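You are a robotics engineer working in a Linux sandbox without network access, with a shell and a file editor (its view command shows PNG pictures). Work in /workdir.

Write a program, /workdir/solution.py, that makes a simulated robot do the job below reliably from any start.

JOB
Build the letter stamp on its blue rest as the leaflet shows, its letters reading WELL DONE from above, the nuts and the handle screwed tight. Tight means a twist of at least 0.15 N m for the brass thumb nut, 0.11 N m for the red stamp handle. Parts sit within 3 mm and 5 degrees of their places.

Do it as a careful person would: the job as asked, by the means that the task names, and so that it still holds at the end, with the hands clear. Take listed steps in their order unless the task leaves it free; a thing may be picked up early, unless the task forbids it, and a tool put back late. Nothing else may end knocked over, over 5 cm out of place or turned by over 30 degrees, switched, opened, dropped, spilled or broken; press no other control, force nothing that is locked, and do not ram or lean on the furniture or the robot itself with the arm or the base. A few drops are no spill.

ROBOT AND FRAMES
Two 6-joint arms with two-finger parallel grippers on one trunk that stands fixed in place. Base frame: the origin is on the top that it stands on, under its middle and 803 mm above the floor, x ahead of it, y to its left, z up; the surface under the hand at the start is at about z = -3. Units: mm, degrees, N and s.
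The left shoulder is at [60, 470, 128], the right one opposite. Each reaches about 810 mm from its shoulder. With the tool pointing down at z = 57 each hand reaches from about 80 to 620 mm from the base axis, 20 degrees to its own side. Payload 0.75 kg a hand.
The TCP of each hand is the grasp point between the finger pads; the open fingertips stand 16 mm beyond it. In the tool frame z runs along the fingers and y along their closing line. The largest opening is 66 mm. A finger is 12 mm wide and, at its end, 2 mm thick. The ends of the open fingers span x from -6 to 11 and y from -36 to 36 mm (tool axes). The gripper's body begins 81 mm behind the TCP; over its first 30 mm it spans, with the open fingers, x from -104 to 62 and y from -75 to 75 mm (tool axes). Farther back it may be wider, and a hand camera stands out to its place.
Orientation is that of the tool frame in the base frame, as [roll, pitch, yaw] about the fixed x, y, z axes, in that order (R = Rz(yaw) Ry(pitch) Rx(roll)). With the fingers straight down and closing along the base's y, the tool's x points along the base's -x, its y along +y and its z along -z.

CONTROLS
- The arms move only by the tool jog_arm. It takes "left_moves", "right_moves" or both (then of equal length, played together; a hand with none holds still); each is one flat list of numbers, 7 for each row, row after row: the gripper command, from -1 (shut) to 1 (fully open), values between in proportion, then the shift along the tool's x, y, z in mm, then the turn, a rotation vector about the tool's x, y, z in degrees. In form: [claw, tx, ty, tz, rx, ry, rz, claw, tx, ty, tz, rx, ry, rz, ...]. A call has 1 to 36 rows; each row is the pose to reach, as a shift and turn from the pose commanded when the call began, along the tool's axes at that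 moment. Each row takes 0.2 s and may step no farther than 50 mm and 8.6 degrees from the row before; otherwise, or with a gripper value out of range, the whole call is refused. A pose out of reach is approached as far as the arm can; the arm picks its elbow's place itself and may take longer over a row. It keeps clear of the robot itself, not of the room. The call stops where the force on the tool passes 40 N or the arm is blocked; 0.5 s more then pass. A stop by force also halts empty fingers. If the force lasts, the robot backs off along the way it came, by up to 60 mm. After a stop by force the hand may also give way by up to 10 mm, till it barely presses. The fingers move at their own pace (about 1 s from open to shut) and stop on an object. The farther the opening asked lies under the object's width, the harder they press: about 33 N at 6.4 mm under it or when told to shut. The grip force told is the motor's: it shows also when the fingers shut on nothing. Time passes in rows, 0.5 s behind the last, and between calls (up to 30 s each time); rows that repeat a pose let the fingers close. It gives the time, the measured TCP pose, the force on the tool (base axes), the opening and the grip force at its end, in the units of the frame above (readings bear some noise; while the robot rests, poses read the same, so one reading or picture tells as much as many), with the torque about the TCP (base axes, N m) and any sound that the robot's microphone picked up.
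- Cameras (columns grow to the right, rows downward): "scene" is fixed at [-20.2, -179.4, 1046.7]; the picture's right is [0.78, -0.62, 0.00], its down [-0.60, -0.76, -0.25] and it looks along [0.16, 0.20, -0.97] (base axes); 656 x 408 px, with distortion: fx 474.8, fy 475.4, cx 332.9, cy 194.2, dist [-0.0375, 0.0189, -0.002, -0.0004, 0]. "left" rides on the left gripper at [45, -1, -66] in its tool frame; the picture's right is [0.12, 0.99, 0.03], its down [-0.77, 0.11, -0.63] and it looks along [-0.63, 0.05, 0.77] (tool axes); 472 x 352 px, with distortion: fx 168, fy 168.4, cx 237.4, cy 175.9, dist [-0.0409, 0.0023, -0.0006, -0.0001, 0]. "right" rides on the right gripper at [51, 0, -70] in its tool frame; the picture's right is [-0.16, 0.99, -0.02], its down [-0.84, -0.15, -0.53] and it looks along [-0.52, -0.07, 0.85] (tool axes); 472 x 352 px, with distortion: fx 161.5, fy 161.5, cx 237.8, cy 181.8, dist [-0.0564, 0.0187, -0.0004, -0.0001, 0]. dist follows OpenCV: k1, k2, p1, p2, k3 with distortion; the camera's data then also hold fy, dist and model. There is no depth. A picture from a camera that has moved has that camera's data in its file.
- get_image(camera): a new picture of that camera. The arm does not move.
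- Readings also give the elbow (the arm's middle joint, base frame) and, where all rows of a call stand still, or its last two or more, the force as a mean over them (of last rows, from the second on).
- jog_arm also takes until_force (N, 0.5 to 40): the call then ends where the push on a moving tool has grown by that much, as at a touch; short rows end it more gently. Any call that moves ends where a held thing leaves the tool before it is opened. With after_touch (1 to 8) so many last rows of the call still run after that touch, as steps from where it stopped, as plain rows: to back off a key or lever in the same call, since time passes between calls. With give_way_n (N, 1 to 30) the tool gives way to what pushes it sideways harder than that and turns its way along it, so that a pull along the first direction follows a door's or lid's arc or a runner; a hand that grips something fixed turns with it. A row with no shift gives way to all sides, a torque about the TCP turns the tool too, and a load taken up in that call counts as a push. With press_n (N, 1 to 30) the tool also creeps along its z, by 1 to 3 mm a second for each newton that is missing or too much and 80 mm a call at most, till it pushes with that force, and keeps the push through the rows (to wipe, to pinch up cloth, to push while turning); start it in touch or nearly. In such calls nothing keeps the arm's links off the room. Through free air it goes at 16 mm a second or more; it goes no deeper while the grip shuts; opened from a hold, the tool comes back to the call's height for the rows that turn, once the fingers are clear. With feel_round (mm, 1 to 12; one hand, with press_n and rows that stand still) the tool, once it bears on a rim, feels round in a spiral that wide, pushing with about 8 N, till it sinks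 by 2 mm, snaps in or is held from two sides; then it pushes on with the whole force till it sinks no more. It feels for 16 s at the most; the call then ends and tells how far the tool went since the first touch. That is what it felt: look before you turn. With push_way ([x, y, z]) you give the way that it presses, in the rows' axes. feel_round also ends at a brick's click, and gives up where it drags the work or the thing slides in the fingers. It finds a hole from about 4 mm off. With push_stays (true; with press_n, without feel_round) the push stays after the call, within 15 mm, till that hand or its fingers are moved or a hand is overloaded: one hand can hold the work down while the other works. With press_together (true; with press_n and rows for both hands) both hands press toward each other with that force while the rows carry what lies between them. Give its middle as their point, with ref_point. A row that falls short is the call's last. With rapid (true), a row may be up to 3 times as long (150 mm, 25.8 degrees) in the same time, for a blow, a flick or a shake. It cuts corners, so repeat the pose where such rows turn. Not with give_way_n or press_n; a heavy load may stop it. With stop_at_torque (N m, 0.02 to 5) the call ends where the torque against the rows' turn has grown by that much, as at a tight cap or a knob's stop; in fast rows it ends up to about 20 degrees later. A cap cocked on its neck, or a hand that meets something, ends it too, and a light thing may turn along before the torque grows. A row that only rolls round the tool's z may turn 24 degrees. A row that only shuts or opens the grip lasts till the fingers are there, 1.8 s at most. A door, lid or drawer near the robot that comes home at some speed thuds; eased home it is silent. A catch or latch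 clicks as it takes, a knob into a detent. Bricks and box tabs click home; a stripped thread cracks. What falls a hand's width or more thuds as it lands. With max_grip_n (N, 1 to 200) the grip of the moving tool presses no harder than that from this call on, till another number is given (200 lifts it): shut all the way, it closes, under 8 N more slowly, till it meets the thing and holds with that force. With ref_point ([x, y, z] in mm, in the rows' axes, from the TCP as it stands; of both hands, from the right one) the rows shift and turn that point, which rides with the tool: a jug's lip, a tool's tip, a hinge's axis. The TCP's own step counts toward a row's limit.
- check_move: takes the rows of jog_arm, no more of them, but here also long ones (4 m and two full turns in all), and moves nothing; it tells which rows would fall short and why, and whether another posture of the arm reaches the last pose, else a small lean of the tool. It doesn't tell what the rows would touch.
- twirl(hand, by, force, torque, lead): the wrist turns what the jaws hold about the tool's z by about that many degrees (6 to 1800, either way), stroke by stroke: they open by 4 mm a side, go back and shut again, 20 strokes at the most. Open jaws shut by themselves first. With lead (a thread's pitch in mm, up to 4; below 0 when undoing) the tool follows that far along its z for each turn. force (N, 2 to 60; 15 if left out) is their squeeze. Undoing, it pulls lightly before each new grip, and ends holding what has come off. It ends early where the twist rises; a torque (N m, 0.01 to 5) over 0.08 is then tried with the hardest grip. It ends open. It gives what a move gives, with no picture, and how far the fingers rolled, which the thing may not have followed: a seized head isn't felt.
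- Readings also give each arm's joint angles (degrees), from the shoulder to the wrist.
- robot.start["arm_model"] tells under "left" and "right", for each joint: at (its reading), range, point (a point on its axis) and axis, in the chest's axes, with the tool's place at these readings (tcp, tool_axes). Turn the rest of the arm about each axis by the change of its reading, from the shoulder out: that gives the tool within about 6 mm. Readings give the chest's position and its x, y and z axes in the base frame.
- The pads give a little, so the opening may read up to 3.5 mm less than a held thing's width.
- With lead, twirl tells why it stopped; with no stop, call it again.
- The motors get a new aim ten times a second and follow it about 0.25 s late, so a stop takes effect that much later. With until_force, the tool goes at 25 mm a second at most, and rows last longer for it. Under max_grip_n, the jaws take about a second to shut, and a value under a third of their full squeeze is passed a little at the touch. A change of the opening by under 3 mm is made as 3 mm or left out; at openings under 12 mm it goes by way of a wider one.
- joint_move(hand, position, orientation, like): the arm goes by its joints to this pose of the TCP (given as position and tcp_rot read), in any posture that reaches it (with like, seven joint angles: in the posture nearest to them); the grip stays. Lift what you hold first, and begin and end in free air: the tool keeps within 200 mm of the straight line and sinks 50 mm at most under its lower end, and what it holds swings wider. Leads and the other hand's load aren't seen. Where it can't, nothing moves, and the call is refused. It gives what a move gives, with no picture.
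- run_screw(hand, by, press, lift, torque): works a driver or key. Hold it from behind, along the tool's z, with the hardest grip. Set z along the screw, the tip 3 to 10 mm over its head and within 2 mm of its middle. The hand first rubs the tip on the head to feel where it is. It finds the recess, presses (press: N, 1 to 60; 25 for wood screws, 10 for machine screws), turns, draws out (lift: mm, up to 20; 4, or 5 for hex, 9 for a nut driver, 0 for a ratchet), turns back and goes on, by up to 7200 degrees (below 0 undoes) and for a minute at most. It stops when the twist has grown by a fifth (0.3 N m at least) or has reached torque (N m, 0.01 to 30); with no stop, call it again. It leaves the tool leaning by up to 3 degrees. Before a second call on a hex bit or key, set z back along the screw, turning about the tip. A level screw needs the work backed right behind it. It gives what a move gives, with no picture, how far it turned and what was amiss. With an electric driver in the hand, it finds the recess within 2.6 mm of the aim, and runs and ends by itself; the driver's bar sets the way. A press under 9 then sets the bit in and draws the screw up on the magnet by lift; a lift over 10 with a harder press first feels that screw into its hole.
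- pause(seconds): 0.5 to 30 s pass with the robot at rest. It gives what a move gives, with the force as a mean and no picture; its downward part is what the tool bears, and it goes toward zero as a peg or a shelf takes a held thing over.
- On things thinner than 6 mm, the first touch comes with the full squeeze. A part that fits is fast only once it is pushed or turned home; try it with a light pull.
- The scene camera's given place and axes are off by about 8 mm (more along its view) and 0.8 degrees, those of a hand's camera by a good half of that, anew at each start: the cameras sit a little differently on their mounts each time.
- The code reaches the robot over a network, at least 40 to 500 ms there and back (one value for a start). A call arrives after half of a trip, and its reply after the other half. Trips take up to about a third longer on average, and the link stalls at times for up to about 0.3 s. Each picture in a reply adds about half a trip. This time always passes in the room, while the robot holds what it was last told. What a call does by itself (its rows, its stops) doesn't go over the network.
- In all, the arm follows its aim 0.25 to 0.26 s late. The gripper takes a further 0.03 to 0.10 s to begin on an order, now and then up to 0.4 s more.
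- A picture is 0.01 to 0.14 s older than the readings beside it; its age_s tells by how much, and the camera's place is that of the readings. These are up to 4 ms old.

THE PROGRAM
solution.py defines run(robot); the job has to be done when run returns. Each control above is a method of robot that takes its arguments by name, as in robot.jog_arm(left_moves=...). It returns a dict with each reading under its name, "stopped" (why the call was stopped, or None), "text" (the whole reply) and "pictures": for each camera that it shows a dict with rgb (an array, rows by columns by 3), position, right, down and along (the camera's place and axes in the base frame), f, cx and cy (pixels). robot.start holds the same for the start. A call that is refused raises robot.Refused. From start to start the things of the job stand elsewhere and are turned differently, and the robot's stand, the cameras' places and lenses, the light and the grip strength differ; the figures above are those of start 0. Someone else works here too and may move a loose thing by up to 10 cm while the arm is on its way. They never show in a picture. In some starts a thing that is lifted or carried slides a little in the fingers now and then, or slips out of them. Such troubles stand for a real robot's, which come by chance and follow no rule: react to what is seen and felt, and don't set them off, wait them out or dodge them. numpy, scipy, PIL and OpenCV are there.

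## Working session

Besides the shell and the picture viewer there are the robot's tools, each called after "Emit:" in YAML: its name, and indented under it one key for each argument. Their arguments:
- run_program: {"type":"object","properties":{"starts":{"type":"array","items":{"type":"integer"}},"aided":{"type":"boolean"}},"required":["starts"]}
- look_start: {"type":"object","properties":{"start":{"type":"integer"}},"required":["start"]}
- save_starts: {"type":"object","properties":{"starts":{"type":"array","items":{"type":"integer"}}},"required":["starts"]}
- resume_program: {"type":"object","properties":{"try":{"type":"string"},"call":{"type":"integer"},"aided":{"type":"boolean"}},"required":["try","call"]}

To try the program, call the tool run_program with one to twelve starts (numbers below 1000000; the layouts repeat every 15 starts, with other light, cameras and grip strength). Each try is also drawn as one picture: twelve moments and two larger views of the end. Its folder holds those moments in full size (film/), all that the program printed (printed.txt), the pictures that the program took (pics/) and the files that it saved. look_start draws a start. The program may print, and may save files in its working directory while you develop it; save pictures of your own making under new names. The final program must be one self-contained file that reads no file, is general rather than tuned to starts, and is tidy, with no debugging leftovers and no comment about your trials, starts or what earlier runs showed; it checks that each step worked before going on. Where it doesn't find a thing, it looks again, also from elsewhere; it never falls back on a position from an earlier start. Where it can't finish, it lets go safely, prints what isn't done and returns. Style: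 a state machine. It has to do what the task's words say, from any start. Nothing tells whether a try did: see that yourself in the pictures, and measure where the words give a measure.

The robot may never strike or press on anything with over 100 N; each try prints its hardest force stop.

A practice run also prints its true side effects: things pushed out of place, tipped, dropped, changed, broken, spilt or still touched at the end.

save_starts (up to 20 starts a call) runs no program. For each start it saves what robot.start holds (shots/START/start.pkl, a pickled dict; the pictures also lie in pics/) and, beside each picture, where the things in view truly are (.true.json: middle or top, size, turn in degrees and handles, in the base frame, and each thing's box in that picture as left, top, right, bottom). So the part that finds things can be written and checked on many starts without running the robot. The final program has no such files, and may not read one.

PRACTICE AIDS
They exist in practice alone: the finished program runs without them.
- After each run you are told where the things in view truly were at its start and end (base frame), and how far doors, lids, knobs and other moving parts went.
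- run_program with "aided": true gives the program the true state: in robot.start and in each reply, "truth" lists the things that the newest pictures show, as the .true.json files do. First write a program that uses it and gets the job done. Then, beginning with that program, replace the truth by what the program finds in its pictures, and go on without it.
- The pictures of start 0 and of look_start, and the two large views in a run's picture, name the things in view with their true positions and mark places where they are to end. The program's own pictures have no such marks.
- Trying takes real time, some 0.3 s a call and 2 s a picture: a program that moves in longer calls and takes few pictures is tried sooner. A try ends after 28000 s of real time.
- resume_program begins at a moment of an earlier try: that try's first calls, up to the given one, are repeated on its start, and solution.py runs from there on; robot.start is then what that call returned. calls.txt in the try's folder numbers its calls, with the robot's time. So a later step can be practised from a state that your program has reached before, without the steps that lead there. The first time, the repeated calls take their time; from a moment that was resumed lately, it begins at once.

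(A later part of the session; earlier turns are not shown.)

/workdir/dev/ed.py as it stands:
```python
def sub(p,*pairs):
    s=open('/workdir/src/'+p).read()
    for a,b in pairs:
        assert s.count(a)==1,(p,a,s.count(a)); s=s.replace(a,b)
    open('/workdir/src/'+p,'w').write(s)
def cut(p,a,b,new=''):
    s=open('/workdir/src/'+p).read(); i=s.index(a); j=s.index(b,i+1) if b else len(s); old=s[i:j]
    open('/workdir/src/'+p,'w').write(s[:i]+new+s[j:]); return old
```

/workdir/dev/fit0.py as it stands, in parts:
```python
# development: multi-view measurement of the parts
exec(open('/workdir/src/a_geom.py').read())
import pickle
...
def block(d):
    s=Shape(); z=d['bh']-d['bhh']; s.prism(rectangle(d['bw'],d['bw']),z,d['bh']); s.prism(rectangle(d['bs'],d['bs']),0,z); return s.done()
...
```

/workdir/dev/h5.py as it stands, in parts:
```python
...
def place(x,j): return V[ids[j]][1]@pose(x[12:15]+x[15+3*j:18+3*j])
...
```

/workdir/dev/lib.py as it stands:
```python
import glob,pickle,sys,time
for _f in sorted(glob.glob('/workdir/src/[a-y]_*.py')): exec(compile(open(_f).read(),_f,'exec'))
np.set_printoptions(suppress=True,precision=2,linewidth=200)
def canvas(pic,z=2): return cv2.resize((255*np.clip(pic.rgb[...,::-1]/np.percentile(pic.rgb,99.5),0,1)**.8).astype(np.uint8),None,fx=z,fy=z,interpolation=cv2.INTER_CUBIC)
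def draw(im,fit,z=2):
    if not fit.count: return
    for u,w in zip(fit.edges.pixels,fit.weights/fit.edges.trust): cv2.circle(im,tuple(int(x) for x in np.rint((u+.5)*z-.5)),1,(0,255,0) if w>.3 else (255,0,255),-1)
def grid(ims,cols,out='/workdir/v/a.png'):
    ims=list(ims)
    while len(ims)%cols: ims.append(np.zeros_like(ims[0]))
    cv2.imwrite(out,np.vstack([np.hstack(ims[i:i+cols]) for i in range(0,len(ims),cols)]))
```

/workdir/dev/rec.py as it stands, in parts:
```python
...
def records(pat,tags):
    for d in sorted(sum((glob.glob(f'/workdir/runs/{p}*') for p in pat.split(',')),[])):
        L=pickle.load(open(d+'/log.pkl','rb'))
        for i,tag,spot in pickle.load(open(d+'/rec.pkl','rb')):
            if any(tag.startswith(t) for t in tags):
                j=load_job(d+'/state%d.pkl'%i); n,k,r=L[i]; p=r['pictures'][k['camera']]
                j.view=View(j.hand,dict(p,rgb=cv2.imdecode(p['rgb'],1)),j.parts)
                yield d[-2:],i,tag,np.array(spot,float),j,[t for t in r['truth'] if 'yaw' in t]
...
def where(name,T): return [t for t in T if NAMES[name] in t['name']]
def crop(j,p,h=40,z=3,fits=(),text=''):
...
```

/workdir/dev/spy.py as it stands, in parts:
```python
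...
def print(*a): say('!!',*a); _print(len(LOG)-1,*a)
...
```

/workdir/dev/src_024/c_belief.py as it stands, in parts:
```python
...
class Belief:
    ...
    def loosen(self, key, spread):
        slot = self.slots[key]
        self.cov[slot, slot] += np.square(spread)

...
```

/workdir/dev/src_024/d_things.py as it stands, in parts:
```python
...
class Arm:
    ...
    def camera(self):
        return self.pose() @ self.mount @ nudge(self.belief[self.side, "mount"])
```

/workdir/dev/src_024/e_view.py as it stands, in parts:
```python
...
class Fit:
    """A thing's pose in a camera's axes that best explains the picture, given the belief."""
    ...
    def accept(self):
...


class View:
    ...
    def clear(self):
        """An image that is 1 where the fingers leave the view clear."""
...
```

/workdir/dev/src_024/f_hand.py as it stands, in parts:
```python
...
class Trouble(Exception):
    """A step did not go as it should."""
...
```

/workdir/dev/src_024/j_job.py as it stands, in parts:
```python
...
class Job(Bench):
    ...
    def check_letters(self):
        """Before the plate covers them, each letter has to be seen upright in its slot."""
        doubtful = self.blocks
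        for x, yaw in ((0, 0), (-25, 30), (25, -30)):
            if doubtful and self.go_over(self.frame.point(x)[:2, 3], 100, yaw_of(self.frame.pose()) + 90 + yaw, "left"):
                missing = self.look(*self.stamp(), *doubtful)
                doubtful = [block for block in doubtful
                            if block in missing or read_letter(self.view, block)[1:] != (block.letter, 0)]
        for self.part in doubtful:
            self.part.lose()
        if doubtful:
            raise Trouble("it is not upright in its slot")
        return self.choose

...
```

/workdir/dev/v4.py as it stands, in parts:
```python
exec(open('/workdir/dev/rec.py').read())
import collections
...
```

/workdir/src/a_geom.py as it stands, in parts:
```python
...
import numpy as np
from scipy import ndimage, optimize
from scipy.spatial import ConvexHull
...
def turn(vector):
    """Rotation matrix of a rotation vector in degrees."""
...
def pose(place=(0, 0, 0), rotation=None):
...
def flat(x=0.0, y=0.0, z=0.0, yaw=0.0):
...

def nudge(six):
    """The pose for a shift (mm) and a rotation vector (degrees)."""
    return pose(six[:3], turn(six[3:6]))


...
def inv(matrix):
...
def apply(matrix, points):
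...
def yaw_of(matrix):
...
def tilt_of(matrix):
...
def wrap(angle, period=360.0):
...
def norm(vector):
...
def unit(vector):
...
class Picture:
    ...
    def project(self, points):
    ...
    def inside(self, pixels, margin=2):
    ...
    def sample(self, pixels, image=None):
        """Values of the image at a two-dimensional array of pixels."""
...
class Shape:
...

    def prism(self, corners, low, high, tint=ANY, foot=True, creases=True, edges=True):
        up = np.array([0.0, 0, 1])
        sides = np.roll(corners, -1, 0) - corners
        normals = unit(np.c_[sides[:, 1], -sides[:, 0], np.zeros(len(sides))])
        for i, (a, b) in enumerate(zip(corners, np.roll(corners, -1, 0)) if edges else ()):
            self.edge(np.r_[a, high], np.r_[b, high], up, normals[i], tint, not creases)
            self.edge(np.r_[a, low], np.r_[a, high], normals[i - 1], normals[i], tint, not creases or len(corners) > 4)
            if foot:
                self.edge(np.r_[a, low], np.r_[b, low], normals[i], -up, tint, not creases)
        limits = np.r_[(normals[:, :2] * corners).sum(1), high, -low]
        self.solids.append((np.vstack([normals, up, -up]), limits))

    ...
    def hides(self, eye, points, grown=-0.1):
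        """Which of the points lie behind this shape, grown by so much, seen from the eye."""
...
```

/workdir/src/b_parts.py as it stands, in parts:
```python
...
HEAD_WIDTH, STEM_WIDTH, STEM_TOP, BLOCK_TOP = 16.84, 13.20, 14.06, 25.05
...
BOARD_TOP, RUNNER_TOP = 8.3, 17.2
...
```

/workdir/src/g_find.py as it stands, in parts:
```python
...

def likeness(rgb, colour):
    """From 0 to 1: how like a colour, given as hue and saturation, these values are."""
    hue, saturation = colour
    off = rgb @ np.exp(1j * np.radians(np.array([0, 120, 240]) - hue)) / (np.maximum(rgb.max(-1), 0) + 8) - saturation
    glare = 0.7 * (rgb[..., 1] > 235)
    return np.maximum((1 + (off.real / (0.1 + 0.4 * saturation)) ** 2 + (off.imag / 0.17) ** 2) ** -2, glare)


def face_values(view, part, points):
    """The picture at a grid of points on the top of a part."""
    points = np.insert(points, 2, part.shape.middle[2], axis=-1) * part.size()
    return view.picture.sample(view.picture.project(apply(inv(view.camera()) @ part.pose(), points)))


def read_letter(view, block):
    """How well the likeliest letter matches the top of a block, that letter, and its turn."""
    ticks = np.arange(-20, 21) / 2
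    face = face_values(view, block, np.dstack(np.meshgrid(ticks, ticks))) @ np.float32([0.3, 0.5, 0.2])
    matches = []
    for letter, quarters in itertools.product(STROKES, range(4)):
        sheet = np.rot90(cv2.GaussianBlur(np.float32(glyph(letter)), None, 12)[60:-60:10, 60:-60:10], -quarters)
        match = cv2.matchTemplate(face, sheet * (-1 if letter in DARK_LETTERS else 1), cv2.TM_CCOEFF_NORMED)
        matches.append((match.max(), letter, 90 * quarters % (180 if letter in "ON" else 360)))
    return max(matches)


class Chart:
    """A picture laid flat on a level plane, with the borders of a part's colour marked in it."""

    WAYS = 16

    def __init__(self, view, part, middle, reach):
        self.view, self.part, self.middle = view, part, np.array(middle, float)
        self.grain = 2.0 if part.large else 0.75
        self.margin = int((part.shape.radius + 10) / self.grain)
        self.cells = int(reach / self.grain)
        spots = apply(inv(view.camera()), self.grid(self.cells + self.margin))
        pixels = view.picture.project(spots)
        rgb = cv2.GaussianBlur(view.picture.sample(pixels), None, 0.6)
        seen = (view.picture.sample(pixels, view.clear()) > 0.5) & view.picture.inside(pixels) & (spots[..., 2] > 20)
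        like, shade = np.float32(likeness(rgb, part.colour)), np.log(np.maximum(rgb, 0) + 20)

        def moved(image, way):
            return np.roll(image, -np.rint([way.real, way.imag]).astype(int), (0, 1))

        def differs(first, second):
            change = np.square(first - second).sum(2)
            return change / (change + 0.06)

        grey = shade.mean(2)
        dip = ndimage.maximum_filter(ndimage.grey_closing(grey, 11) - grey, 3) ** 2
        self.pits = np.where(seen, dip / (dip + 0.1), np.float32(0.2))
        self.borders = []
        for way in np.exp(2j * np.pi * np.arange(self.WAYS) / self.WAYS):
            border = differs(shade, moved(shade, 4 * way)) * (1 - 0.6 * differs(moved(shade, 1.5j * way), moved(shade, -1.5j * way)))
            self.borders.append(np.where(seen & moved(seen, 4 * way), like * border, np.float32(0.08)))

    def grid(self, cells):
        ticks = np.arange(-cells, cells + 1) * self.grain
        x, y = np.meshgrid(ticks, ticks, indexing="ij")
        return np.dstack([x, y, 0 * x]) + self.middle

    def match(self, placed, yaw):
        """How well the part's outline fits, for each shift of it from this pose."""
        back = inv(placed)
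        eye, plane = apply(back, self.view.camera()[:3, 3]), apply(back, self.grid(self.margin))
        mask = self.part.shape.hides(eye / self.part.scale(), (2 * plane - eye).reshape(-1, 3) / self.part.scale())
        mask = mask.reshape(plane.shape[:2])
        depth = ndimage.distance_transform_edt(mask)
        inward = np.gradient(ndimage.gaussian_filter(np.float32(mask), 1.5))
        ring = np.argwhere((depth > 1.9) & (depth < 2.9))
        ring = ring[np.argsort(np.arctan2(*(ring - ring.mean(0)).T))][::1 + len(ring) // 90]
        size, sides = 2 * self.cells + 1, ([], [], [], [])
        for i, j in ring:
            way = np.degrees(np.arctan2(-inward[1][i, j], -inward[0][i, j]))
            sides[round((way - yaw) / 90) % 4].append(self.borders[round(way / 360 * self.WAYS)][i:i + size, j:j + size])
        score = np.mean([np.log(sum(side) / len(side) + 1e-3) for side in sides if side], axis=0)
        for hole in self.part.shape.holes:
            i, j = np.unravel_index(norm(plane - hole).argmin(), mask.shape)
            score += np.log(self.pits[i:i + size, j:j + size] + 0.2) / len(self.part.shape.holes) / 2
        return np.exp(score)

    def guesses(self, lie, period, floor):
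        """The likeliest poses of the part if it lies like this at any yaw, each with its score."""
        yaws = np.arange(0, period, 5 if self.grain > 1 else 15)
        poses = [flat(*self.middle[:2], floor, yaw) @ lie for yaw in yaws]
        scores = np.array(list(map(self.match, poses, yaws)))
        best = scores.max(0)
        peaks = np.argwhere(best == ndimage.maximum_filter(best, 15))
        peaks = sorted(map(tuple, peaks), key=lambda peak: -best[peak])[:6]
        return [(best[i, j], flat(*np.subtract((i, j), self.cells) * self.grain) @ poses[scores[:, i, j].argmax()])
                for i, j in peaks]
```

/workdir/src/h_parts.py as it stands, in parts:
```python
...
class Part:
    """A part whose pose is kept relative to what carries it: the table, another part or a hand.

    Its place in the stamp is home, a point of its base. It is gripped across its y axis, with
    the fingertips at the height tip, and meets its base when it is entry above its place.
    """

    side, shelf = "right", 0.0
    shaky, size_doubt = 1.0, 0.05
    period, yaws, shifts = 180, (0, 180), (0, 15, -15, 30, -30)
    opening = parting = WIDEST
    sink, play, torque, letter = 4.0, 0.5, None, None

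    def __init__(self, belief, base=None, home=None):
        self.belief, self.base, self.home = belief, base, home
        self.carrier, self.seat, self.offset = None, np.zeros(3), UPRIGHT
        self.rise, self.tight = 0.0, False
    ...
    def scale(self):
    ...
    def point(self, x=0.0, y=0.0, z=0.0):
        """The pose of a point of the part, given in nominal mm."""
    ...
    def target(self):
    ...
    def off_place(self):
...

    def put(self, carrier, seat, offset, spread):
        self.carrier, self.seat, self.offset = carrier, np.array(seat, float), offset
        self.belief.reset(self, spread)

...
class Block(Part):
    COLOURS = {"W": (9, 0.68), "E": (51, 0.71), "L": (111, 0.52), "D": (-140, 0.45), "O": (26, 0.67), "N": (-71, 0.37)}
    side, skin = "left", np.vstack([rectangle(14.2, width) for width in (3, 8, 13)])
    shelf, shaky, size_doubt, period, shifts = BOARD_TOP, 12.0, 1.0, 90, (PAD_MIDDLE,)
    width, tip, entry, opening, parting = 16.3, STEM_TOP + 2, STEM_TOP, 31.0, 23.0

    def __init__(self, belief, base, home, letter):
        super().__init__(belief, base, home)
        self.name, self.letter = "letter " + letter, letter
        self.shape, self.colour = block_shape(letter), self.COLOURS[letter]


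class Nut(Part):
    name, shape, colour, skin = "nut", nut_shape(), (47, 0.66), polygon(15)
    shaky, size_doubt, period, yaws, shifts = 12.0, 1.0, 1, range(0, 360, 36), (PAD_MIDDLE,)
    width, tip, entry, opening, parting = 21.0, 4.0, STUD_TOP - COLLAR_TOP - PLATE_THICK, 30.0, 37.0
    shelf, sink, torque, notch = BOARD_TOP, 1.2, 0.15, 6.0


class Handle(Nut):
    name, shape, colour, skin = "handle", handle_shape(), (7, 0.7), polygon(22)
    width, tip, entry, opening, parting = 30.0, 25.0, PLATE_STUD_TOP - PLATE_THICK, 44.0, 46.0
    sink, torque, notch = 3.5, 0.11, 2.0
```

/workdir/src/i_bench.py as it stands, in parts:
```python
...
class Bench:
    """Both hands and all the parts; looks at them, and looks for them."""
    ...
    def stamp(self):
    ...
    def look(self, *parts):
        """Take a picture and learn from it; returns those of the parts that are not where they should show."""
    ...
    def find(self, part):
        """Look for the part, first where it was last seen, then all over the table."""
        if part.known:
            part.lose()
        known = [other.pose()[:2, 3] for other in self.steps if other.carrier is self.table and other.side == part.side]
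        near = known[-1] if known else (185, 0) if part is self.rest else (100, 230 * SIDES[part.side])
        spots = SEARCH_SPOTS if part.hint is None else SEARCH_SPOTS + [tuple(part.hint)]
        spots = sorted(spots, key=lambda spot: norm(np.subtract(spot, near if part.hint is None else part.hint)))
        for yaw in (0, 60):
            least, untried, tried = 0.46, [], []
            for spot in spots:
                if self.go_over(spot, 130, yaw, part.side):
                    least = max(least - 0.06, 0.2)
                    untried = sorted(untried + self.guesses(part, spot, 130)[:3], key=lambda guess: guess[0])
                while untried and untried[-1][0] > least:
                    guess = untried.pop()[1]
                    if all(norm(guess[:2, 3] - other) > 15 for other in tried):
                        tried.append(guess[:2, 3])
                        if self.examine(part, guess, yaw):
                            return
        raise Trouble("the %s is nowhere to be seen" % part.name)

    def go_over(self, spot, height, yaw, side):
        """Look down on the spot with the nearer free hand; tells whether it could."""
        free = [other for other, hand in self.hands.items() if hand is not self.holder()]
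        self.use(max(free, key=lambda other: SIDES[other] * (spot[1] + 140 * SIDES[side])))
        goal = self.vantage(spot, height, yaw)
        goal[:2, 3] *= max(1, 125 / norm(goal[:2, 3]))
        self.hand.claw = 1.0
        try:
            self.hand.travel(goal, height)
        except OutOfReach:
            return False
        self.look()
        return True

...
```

View /workdir/v/a.png

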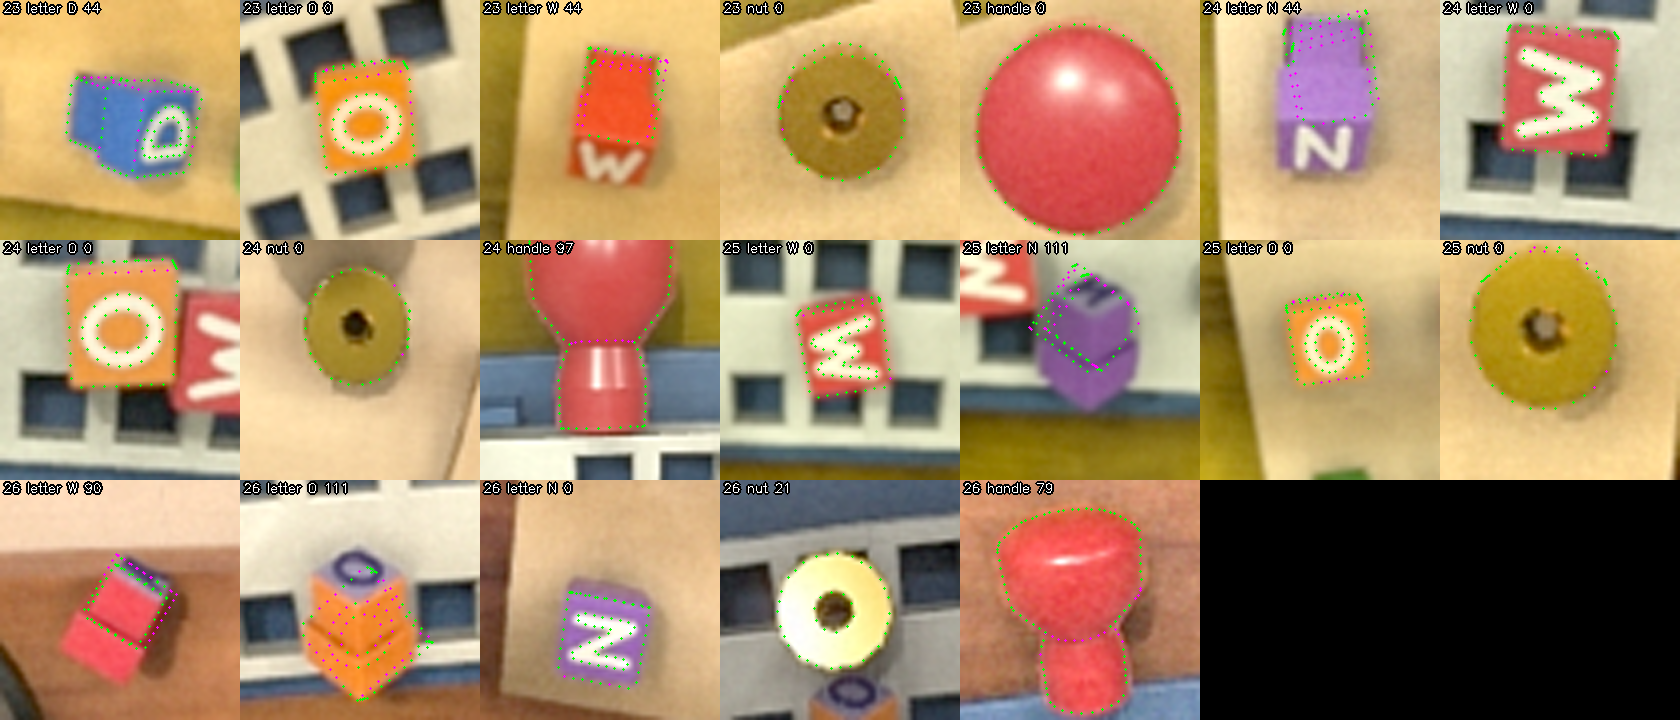

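```bash
cd /workdir && cat > dev/v5.py <<'E'
exec(open('/workdir/dev/rec.py').read())
ims=[]
def floor_at(j,spot):
    z=j.table.pose()[2,3]+4
    for p in j.stamp():
        if p.shape.hides(np.array([0,0,1e4]),apply(inv(p.pose()),[[*spot,-20]]))[0]: z=p.point(*p.shape.middle)[2,3]
    return z
def chroma(rgb): return rgb @ np.exp(1j * np.radians([0, 120, 240])) / (np.maximum(rgb.max(-1), 0) + 8)
for s,i,tag,spot,j,T in records('025',['drop ']):
    name=tag.split(' ',1)[1]; part=[p for p in j.steps if p.name==name][0]
    ts=where(name,T)
    t=min(ts,key=lambda t:norm(t['centre'][:2]-spot))
    if t['tilt']<10 and i not in(133,126): continue
    t0=time.time(); top=part.shape.middle[2]; c=np.r_[spot,floor_at(j,spot)+.4*top]
    ch=Chart(j.view,part,c,20); H=[]
    rgb=j.view.picture.sample(j.view.picture.project(apply(inv(j.view.camera()),ch.grid(ch.cells+ch.margin))))
    m=ch.cells+ch.margin; core=rgb[m-12:m+13,m-12:m+13]; lk=likeness(core,part.colour); q=chroma(np.median(core[lk>=np.percentile(lk,60)],0))
    off=(chroma(rgb)-q)*abs(q)/q
    like=np.float32(1/(1+((off.real/.17)**2+(off.imag/.1)**2)**2)); like=ndimage.grey_closing(like,5)
    for tilt in (0,22,45,67,90,112,135,180):
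        for az in range(0,360 if tilt%180 else 90,15):
            for spin in range(0,part.period,45):
                P=flat(*c,az)@pose(rotation=turn((0,tilt,0)))@flat(z=-top/2,yaw=spin)
                back=inv(P); eye,plane=apply(back,j.view.camera()[:3,3]),apply(back,ch.grid(ch.margin))
                mask=part.shape.hides(eye/part.scale(),(2*plane-eye).reshape(-1,3)/part.scale()).reshape(plane.shape[:2])
                sc=cv2.matchTemplate(like-.4,np.float32(mask),cv2.TM_CCORR)
                k=np.unravel_index(sc.argmax(),sc.shape)
                H.append((sc.max(),flat(*np.subtract(k,ch.cells)*ch.grain)@P))
    H.sort(key=lambda h:-h[0]); t1=time.time(); F=[]
    for n,(sc,P) in enumerate(H[:40]):
        part.put(j.table,(0,0,0),inv(j.table.pose())@P,(3,3,3,8,8,15))
        if part.letter: part.put(j.table,(0,0,0),inv(j.table.pose())@P@flat(yaw=read_letter(j.view,part)[2]),(3,3,3,8,8,15))
        f=Fit(j.view,part); F.append((f.support,sc/H[0][0],f,n))
    F.sort(key=lambda f:-f[0]-f[1])
    print(s,name,t['tilt'],'| %.0f+%.0fs'%(t1-t0,time.time()-t1),*['#%d %.2f/%.2f/%.0f'%(n,a,b,tilt_of(j.view.camera()@f.placed)) for a,b,f,n in F[:6]],'dz %.0f'%(apply(j.view.camera()@F[0][2].placed,part.shape.middle/2)[2]-t['centre'][2]))
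    ims.append(crop(j,t['centre'],30,4,[F[0][2]],'%s %s %d'%(s,name,t['tilt'])))
    ims[-1][-70:,:70]=cv2.resize(np.uint8(255*like),(70,70))[...,None]
grid(ims,7)
E
OMP_NUM_THREADS=1 python dev/v5.py
```

```text
23 letter D 44 | 1+5s #29 0.66/0.90/41 #0 0.55/1.00/40 #7 0.56/0.96/165 #21 0.59/0.92/37 #28 0.57/0.90/170 #15 0.50/0.94/169 dz -4
23 letter W 44 | 1+5s #6 0.70/0.96/39 #37 0.73/0.88/39 #4 0.52/0.96/14 #14 0.55/0.93/165 #24 0.57/0.91/38 #9 0.46/0.95/171 dz -3
24 letter N 44 | 1+5s #8 0.72/0.94/41 #22 0.73/0.88/41 #34 0.73/0.87/41 #24 0.71/0.88/42 #28 0.67/0.87/37 #9 0.49/0.94/16 dz -5
24 handle 97 | 5+1s #1 0.69/0.98/93 #2 0.67/0.96/106 #3 0.65/0.95/83 #4 0.69/0.90/106 #0 0.58/1.00/108 #7 0.72/0.85/90 dz -2
25 letter N 111 | 1+5s #9 0.42/0.97/15 #25 0.42/0.95/143 #20 0.41/0.96/23 #30 0.42/0.95/25 #17 0.40/0.96/175 #34 0.38/0.94/13 dz -3
25 letter O 0 | 1+5s #0 0.78/1.00/10 #4 0.80/0.95/2 #2 0.79/0.96/2 #6 0.81/0.93/2 #1 0.77/0.97/11 #11 0.79/0.91/1 dz -0
26 letter W 90 | 1+5s #7 0.69/0.94/135 #17 0.70/0.92/135 #31 0.70/0.89/101 #34 0.69/0.89/101 #26 0.58/0.90/165 #15 0.56/0.92/165 dz 6
26 letter O 111 | 1+5s #4 0.57/0.98/103 #2 0.56/0.99/107 #7 0.52/0.97/79 #17 0.50/0.93/99 #23 0.51/0.92/138 #18 0.49/0.93/70 dz -7
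26 letter N 0 | 1+5s #2 0.81/0.94/14 #3 0.81/0.94/14 #0 0.74/1.00/10 #1 0.76/0.95/16 #4 0.75/0.91/16 #8 0.81/0.85/14 dz -5
26 nut 21 | 0+1s #9 0.94/0.95/16 #15 0.95/0.93/17 #10 0.93/0.95/164 #11 0.92/0.95/6 #16 0.92/0.93/8 #13 0.91/0.94/7 dz 0
26 handle 79 | 5+1s #0 0.59/1.00/76 #4 0.59/0.98/77 #6 0.59/0.96/77 #7 0.59/0.96/75 #8 0.58/0.96/78 #9 0.56/0.94/73 dz -3
```

View /workdir/v/a.png

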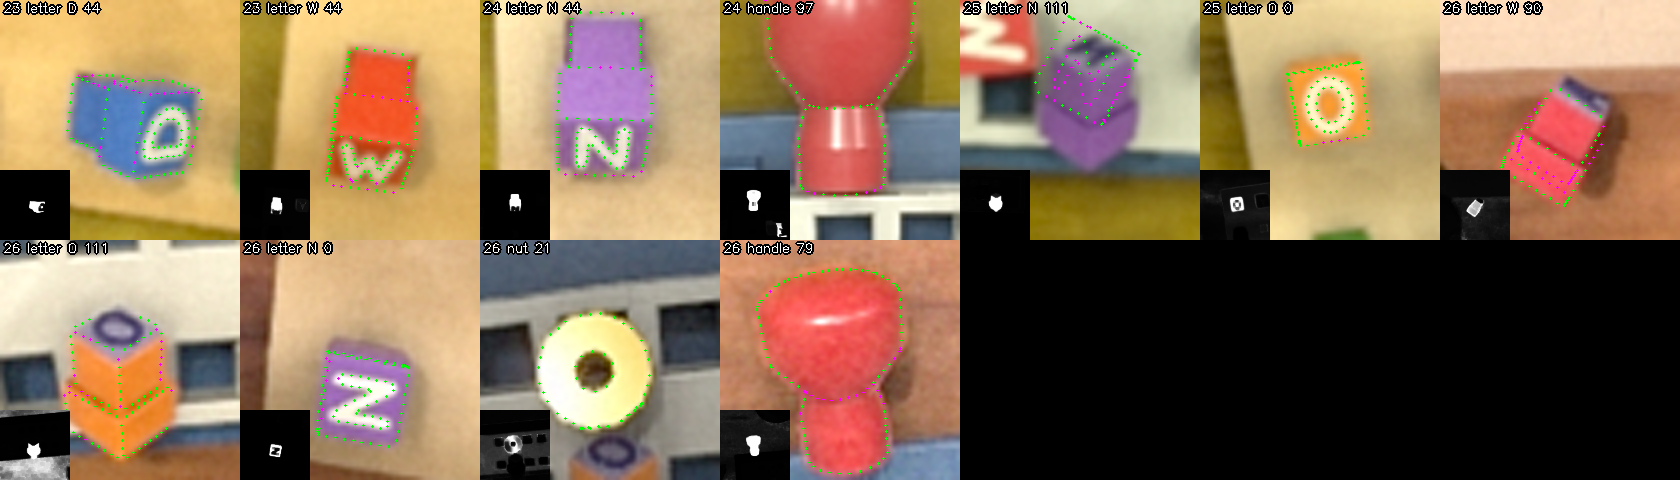

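```bash
cd /workdir && python - <<'E'
exec(open('/workdir/dev/ed.py').read())
cut('g_find.py',"def likeness","def face_values",'''def chroma(rgb):
    """Colours as complex numbers: the angle is the hue, the length the saturation."""
    return rgb @ np.exp(1j * np.radians([0, 120, 240])) / (np.maximum(rgb.max(-1), 0) + 8)


def likeness(rgb, colour):
    """From 0 to 1: how like a colour, given as hue and saturation, these values are."""
    hue, saturation = colour
    off = chroma(rgb) * np.exp(-1j * np.radians(hue)) - saturation
    glare = 0.7 * (rgb[..., 1] > 235)
    return np.maximum((1 + (off.real / (0.1 + 0.4 * saturation)) ** 2 + (off.imag / 0.17) ** 2) ** -2, glare)


''')
cut('g_find.py',"class Chart",None,'''class Chart:
    """A picture laid flat on a level plane, with holes and the borders of a part's colour marked in it."""

    WAYS = 16

    def __init__(self, view, part, middle, reach):
        self.view, self.part, self.middle = view, part, np.array(middle, float)
        self.grain = 2.0 if part.large else 0.75
        self.margin = int((part.shape.radius + 10) / self.grain)
        self.cells = int(reach / self.grain)
        spots = apply(inv(view.camera()), self.grid(self.cells + self.margin))
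        pixels = view.picture.project(spots)
        self.rgb = cv2.GaussianBlur(view.picture.sample(pixels), None, 0.6)
        seen = (view.picture.sample(pixels, view.clear()) > 0.5) & view.picture.inside(pixels) & (spots[..., 2] > 20)
        like, shade = np.float32(likeness(self.rgb, part.colour)), np.log(np.maximum(self.rgb, 0) + 20)

        def moved(image, way):
            return np.roll(image, -np.rint([way.real, way.imag]).astype(int), (0, 1))

        def differs(first, second):
            change = np.square(first - second).sum(2)
            return change / (change + 0.06)

        dip = ndimage.maximum_filter(ndimage.black_tophat(shade.mean(2), 11), 3) ** 2
        self.holes = np.where(seen, dip / (dip + 0.1), np.float32(0.2))
        self.borders = []
        for way in np.exp(2j * np.pi * np.arange(self.WAYS) / self.WAYS):
            border = differs(shade, moved(shade, 4 * way)) * (1 - 0.6 * differs(moved(shade, 1.5j * way), moved(shade, -1.5j * way)))
            self.borders.append(np.where(seen & moved(seen, 4 * way), like * border, np.float32(0.08)))

    def grid(self, cells):
        ticks = np.arange(-cells, cells + 1) * self.grain
        x, y = np.meshgrid(ticks, ticks, indexing="ij")
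        return np.dstack([x, y, 0 * x]) + self.middle

    def shifted(self, placed, cell):
        return flat(*np.subtract(cell, self.cells) * self.grain) @ placed

    def cover(self, placed):
        """The cells that the part covers at this pose; and the eye and the cells in the part's axes."""
        eye, plane = (apply(inv(placed), points) / self.part.scale() for points in (self.view.camera()[:3, 3], self.grid(self.margin)))
        return self.part.shape.hides(eye, (2 * plane - eye).reshape(-1, 3)).reshape(plane.shape[:2]), eye, plane

    def match(self, placed):
        """How well the part's outline and holes fit, for each shift of it from this upright pose."""
        mask, _, plane = self.cover(placed)
        depth = ndimage.distance_transform_edt(mask)
        inward = np.gradient(ndimage.gaussian_filter(np.float32(mask), 1.5))
        ring = np.argwhere((depth > 1.9) & (depth < 2.9))
        ring = ring[np.argsort(np.arctan2(*(ring - ring.mean(0)).T))][::1 + len(ring) // 90]
        size, sides = 2 * self.cells + 1, ([], [], [], [])
        for i, j in ring:
            way = np.degrees(np.arctan2(-inward[1][i, j], -inward[0][i, j]))
            sides[round((way - yaw_of(placed)) / 90) % 4].append(self.borders[round(way / 360 * self.WAYS)][i:i + size, j:j + size])
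        score = np.mean([np.log(sum(side) / len(side) + 1e-3) for side in sides if side], axis=0)
        for hole in self.part.shape.holes:
            i, j = np.unravel_index(norm(plane - hole).argmin(), mask.shape)
            score += np.log(self.holes[i:i + size, j:j + size] + 0.2) / len(self.part.shape.holes) / 2
        return np.exp(score)

    def upright(self, floor):
        """The likeliest poses of the part standing on the floor, each with its score."""
        poses = [flat(*self.middle[:2], floor, yaw) for yaw in range(0, self.part.period, 5 if self.part.large else 15)]
        scores = np.array([self.match(placed) for placed in poses])
        best = scores.max(0)
        peaks = np.argwhere(best == ndimage.maximum_filter(best, 11))
        peaks = sorted(map(tuple, peaks), key=lambda peak: -best[peak])[:6]
        return [(best[i, j], self.shifted(poses[scores[:, i, j].argmax()], (i, j))) for i, j in peaks]

    def fallen(self):
        """The poses, at any tilt, that best cover the patch of the part's colour in the middle, each with its score."""
        part, middle = self.part, self.cells + self.margin
        core = self.rgb[middle - 12:middle + 13, middle - 12:middle + 13]
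        like = likeness(core, part.colour)
        if np.percentile(like, 75) < 0.3:
            return []
        body = chroma(np.median(core[like >= np.percentile(like, 60)], axis=0))
        off = (chroma(self.rgb) - body) * np.exp(-1j * np.angle(body))
        patch = ndimage.grey_closing(1 / (1 + ((off.real / 0.17) ** 2 + (off.imag / 0.1) ** 2) ** 2), 5)
        found = []
        for tilt, yaw, spin in itertools.product(part.tilts, range(0, 360, 15), range(0, part.period, 45)):
            if tilt % 180 or yaw < 45:
                placed = flat(*self.middle, yaw) @ leaning(tilt) @ flat(*-part.shape.middle / 2, spin)
                mask, eye, plane = self.cover(placed)
                sole = abs(eye + (plane - eye) * eye[2] / (eye[2] - plane[..., 2:])).max(2) < part.sole / 2 * (eye[2] < 0)
                scores = cv2.matchTemplate(np.float32(patch - 0.4), np.float32(mask - 1.5 * sole), cv2.TM_CCORR)
                found.append((scores.max(), self.shifted(placed, np.unravel_index(scores.argmax(), scores.shape))))
        found.sort(key=lambda guess: -guess[0])
        return [(score / abs(found[0][0]), placed) for score, placed in found[:40]]
''')
sub('a_geom.py',("def nudge(six):",'''def leaning(angle):
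    """The pose that tips z toward x."""
    return pose(rotation=turn((0, angle, 0)))


def nudge(six):'''),("from scipy import ndimage, optimize","from scipy import ndimage"),
("foot=True, creases=True, edges=True","foot=True, creases=True"),(" if edges else ()):","):"))
sub('h_parts.py',('    side, shelf = "right", 0.0\n','    side, shelf, sole, tilts = "right", 0.0, 0.0, ()\n'),
("    width, tip, entry, opening, parting = 16.3,","    sole, tilts = STEM_WIDTH, (22, 45, 67, 90, 112, 135, 180)\n    width, tip, entry, opening, parting = 16.3,"),
("    shelf, sink, torque, notch = BOARD_TOP, 1.2, 0.15, 6.0","    shelf, tilts, sink, torque, notch = BOARD_TOP, (15, 35, 60, 90), 1.2, 0.15, 6.0"),
("    sink, torque, notch = 3.5,","    tilts, sink, torque, notch = (30, 55, 79, 100, 125), 3.5,"),
("    Its place in the stamp is home, a point of its base. It is gripped across its y axis, with\n    the fingertips at the height tip, and meets its base when it is entry above its place.",
 "    It is laid out shelf above the table; fallen, it may lie at one of the tilts and show a sole\n    of another colour. Its place in the stamp is home, a point of its base. It is gripped across\n    its y axis, with the fingertips at the height tip, and meets its base entry above its place."),
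("    def put(self, carrier, seat, offset, spread):",'''    def found_in_place(self):
        """Whether it was found in its place, or on the thread above it."""
        x, y, z = self.off_place()
        turned = abs(wrap(yaw_of(inv(self.target()) @ self.pose()), 180 if self.letter in (None, "O", "N") else 360))
        return np.hypot(x, y) < 3 and tilt_of(self.pose()) < 3 and (z < self.entry + 2 if self.torque else z < 3 and turned < 10)

    def put(self, carrier, seat, offset, spread):'''))
cut('i_bench.py',"        for yaw in (0, 60):","    def go_over",'''        for again in (False, True):
            least, untried, tried, yaw = 0.46 if part.hint is None else 0.3, [], [], 50 * ((again + part.troubles + 1) % 3 - 1)
            for spot in spots:
                if self.go_over(spot, 130, yaw, part.side):
                    least = max(least - 0.06, 0.2)
                    untried = sorted(untried + self.guesses(part, spot, 130, self.floor_at(spot, part))[:3], key=lambda guess: guess[0])
                while untried and untried[-1][0] > least:
                    guess = untried.pop()[1]
                    if all(norm(guess[:2, 3] - other) > 15 for other in tried):
                        tried.append(guess[:2, 3])
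                        if self.examine(part, guess, yaw, again or part.hint is not None):
                            return
                        part.carrier = None
        raise Trouble("the %s is nowhere to be seen" % part.name)

''')
cut('i_bench.py',"    def guesses",None,'''    def floor_at(self, spot, part):
        """The height at which the part would lie at the spot: on its board, unless it has strayed."""
        floor = self.table.pose()[2, 3] + part.shelf
        if part.hint is None:
            return floor
        under = [other.point(*other.shape.middle)[2, 3] - 3 for other in self.stamp() if other.known and other is not part
                 and other.shape.hides(np.array([0, 0, 1e4]), apply(inv(other.pose()), [(*spot, floor - 50)]))[0]]
        return max([floor - part.shelf / 3] + under)

    def guesses(self, part, spot, reach, floor):
        """Poses near the spot at which the part may stand, the likeliest first; its twin is left out."""
        eye, top = self.view.camera()[:3, 3], part.shape.middle
        twins = [unit(apply(other.pose(), top) - eye) for other in self.steps if other.known and other is not part and other.name == part.name]
        return [(score, placed) for score, placed in Chart(self.view, part, (*spot, floor + top[2]), reach).upright(floor)
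                if all(norm(unit(apply(placed, top) - eye) - twin) > 0.06 for twin in twins)]

    def examine(self, part, guess, yaw, strayed):
        """Look closely at a guess, and take it as the part's pose if it proves right.

        A part that may have strayed can lie at any height or tilt, so it takes a second view.
        """
        spot, height, yaw = guess[:2, 3], *((115, wrap(yaw_of(guess) + 90, 180)) if part.large else (95, yaw))
        if not self.go_over(spot, height, yaw, part.side):
            return False
        floor, tilt = self.floor_at(spot, part), 4 if strayed and part.large and part.shelf else 0.1
        spread = (2.5, 2.5, 0.02 if part is self.rest else 8 if strayed else 2.5, tilt, tilt, 3 if part.large else 7)
        guesses = self.guesses(part, spot, 25, floor)[:3]
        fit = next(filter(self.is_right, (self.try_pose(part, placed, spread) for _, placed in guesses)), None)
        if not fit and strayed and part.tilts and guesses:
            fit = self.try_fallen(part, guesses[0][1])
        if not fit:
            return False
        if not part.large:
            fit.floor[6] = 4.0  # From afar, a shadow is easily taken for part of it.
        self.belief.loosen(part, np.r_[30 * norm(part.pose()[:2, :3].T), 0, 0, 10] * (tilt_of(part.pose()) < 1))
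        fit.accept()
        return not strayed or (self.go_over(part.pose()[:2, 3], height, yaw + 55, part.side) and not self.look(part))

    def lay(self, part, placed, spread):
        part.put(self.table, (0, 0, 0), inv(self.table.pose()) @ placed, spread)

    def try_pose(self, part, placed, spread):
        """The fit of the part from about this pose, turned as its letter or the stamp's axes ask."""
        self.lay(part, placed, spread)
        turned = read_letter(self.view, part, placed)[2] if part.letter else 180 * (part.large and abs(wrap(yaw_of(placed) + 90)) > 90)
        self.lay(part, placed @ flat(yaw=turned), spread)
        return Fit(self.view, part)

    def is_right(self, fit):
        """Whether the part's edges, colour and letter are there."""
        part, placed = fit.thing, self.view.camera() @ fit.placed
        if fit.count < 25 or fit.support < 0.55 or fit.support + fit.marks < 1.05 or fit.surprise > 4.5:
            return False
        if part.letter:
            match, *reading = read_letter(self.view, part, placed)
            if match < 0.75 or reading != [part.letter, 0]:
                return False
        return np.percentile(likeness(face_values(self.view, part, placed, part.skin[None]), part.colour), 25) > 0.2

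    def try_fallen(self, part, guess):
        """The best fit of the part lying at any tilt where the guess shows, if there is a fair one."""
        if part.letter:
            match, letter, _ = read_letter(self.view, part, guess)
            if match > 0.7 and letter != part.letter:
                return None
        spread, rated = (3, 3, 6, 8, 8, 15), []
        for cover, placed in Chart(self.view, part, apply(guess, part.shape.middle / 2), 20).fallen():
            fit = self.try_pose(part, placed, spread)
            if fit.support > 0.5 and fit.marks > 0.4:
                rated.append((cover + fit.support + 0.05 * (abs(tilt_of(placed) - 85) < 10), placed))
        return self.try_pose(part, max(rated, key=lambda pair: pair[0])[1], (6, 6, 6, 8, 8, 15)) if rated else None
''')
sub('i_bench.py',('''    def lay(self, part, placed, spread):
        part.put(self.table, (0, 0, 0), inv(self.table.pose()) @ placed, spread)

''',''),("        self.lay(part, placed, spread)\n",""),("self.lay(part, placed @ flat(yaw=turned), spread)","part.put(self.table, (0, 0, 0), inv(self.table.pose()) @ placed @ flat(yaw=turned), spread)"),
("        self.belief.loosen(part, np.r_[30 * norm(part.pose()[:2, :3].T), 0, 0, 10] * (tilt_of(part.pose()) < 1))\n","        if tilt_of(part.pose()) < 1:\n            self.belief.loosen(part, (30, 30, 0, 0, 0, 10))\n"),
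("spread, rated = (3, 3, 6, 8, 8, 15), []","spread, rated = (5, 5, 5, 8, 8, 15), []"),("[1], (6, 6, 6, 8, 8, 15))","[1], spread)"))
sub('g_find.py',("def face_values(view, part, points):","def face_values(view, part, placed, points):"),("@ part.pose(), points","@ placed, points"),
("def read_letter(view, block):","def read_letter(view, block, placed):"),("face_values(view, block, np","face_values(view, block, placed, np"),
("on the top of a part.","on the top of a part at this pose."))
sub('j_job.py',("read_letter(self.view, block)","read_letter(self.view, block, block.pose())"))
E
cat > dev/v6.py <<'E'
exec(open('/workdir/dev/rec.py').read())
ims=[]; Bench.go_over=lambda *a:True; Bench.look=lambda *a:[]
old=Bench.is_right; R=[]
def ir(s,f): r=old(s,f); R.append('%.2f/%.2f/%.1f'%(f.support,f.marks,f.surprise)); return r
Bench.is_right=ir
oa=Fit.accept; LAST=[None]
def ac(f): LAST[0]=f; oa(f)
Fit.accept=ac
mode=sys.argv[1]; import collections; C=collections.defaultdict(list)
for s,i,tag,spot,j,T in records('024,025',['drop '] if mode=='drop' else ['plate','frame','nut','handle','letter','rest']):
    name=tag[5:] if mode=='drop' else tag; part=[p for p in j.parts if p.name==name and not p.known][0]
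    t=min(where(name,T)+[dict(centre=[999,0,0],tilt=0)],key=lambda t:norm(t['centre'][:2]-spot)); there=norm(t['centre'][:2]-spot)<28
    R.clear(); LAST[0]=None; t0=time.time()
    if mode=='stray': part.hint=spot
    ok=j.examine(part,flat(*spot),0,mode!='plain')
    if mode=='drop':
        print(s,name,t['tilt'],ok,R,'%.0fs'%(time.time()-t0),*(['%.0f'%tilt_of(part.pose()),(apply(part.pose(),part.shape.middle/2)-t['centre']).round()] if ok else []))
        ims.append(crop(j,t['centre'],30,4,LAST,'%s %s %d'%(s,name,t['tilt'])))
    else:
        C[name[:6],bool(there),bool(ok)].append(s+':'+(R[-1] if ok else max(R or ['']))+('T%.0f'%tilt_of(part.pose()) if ok and tilt_of(part.pose())>1.5 else ''))
if ims: grid(ims,7)
for k in sorted(C): print(k,len(C[k]),*sorted(C[k],key=lambda x:x[3:],reverse=not k[1])[:7])
E
export OMP_NUM_THREADS=1; python dev/v6.py drop > /tmp/o1 2>&1 & python dev/v6.py plain; wait; cat /tmp/o1
```

```text
('frame', True, True) 7 25:0.86/0.94/1.2 23:0.87/0.96/1.0 21:0.91/0.96/1.5 26:0.91/0.97/0.8 20:0.92/0.96/1.1 24:0.93/0.97/1.3 22:0.94/0.97/1.5
('handle', True, True) 7 26:0.87/1.00/1.3 23:0.88/1.00/1.4 22:0.88/1.00/2.2 21:0.89/1.00/2.7 20:0.90/1.00/1.9 25:0.93/1.00/2.8 24:0.96/1.00/0.7
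('letter', True, True) 24 22:0.79/0.95/1.8 22:0.80/0.82/0.7 20:0.81/0.89/1.1 22:0.82/0.88/1.7 22:0.83/0.87/1.1 22:0.83/0.95/0.6 22:0.85/0.91/0.8
('nut', False, False) 23 22:0.44/0.17/1.6 22:0.43/0.42/2.7 22:0.38/0.37/2.8 22:0.38/0.27/1.7 22:0.38/0.26/2.5 22:0.38/0.26/2.3 22:0.37/0.27/2.1
('nut', True, True) 16 25:0.56/0.55/1.6 22:0.62/0.60/2.9 21:0.63/0.64/0.7 26:0.63/0.65/1.5 25:0.67/0.66/1.5 26:0.70/0.73/1.3 23:0.72/0.69/1.5
('plate', False, False) 21 20:0.66/0.19/4.4 20:0.50/0.26/1.6 20:0.42/0.27/4.1 20:0.42/0.25/1.7 20:0.41/0.17/2.9 20:0.40/0.19/4.5 20:0.40/0.12/6.9
('plate', True, True) 9 21:0.63/0.91/0.8 20:0.64/0.85/1.7 25:0.69/0.84/1.2 20:0.70/0.90/1.3 22:0.71/0.91/1.2 26:0.72/0.93/1.0 23:0.76/0.91/1.2
('rest', True, True) 3 20:0.71/1.00/1.4 21:0.72/1.00/2.3 22:0.81/1.00/4.1
23 letter D 44 True ['0.36/0.09/2.6', '0.18/0.11/3.1', '0.21/0.13/1.2'] 7s 140 [ 1.  2. -8.]
23 letter O 0 True ['0.74/0.95/1.8'] 0s 0 [-3.  0. -1.]
23 letter W 44 True ['0.30/0.11/1.2', '0.29/0.09/3.8', '0.24/0.16/2.1'] 7s 38 [ 0.  2. -4.]
23 nut 0 True ['0.75/0.73/1.5'] 0s 0 [-2. -1.  0.]
23 handle 0 True ['0.89/1.00/0.9'] 0s 0 [-2. -0. -2.]
24 letter N 44 True ['0.42/0.20/2.6', '0.34/0.12/2.4', '0.48/0.32/4.0'] 7s 146 [-3. -0. -9.]
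24 letter W 0 True ['0.90/0.96/0.7'] 0s 0 [-6. -1. -2.]
24 letter O 0 True ['0.81/0.97/0.8'] 0s 0 [-7. -1. -3.]
24 nut 0 True ['0.80/0.57/1.5'] 0s 0 [-8. -2.  2.]
24 handle 97 True ['0.46/1.00/3.8', '0.47/1.00/3.7', '0.19/1.00/3.4'] 5s 86 [-5. -1.  0.]
25 letter W 0 True ['0.85/0.94/1.8'] 0s 0 [-7. -0.  1.]
25 letter N 111 True ['0.28/0.27/1.5', '0.57/0.98/4.1'] 7s 113 [-6.  1. -0.]
25 letter O 0 True ['0.82/0.94/1.4'] 0s 0 [-8.  1.  0.]
25 nut 0 True ['0.63/0.57/1.5'] 0s 0 [-7. -3.  3.]
26 letter W 90 True ['0.36/0.30/2.8', '0.22/0.14/4.5', '0.25/0.23/2.1'] 7s 89 [1. 1. 5.]
26 letter O 111 True ['0.34/0.19/2.6', '0.24/0.14/3.4', '0.32/0.18/5.1'] 7s 113 [ 3. -1.  0.]
26 letter N 0 True ['0.79/0.95/1.0'] 0s 0 [ 4. -0.  0.]
26 nut 21 True ['0.92/0.91/1.4'] 0s 0 [ 1. -2. -0.]
26 handle 79 True ['0.40/1.00/2.3', '0.35/1.00/3.8', '0.19/1.00/4.0'] 5s 77 [ 3. -1.  6.]
```

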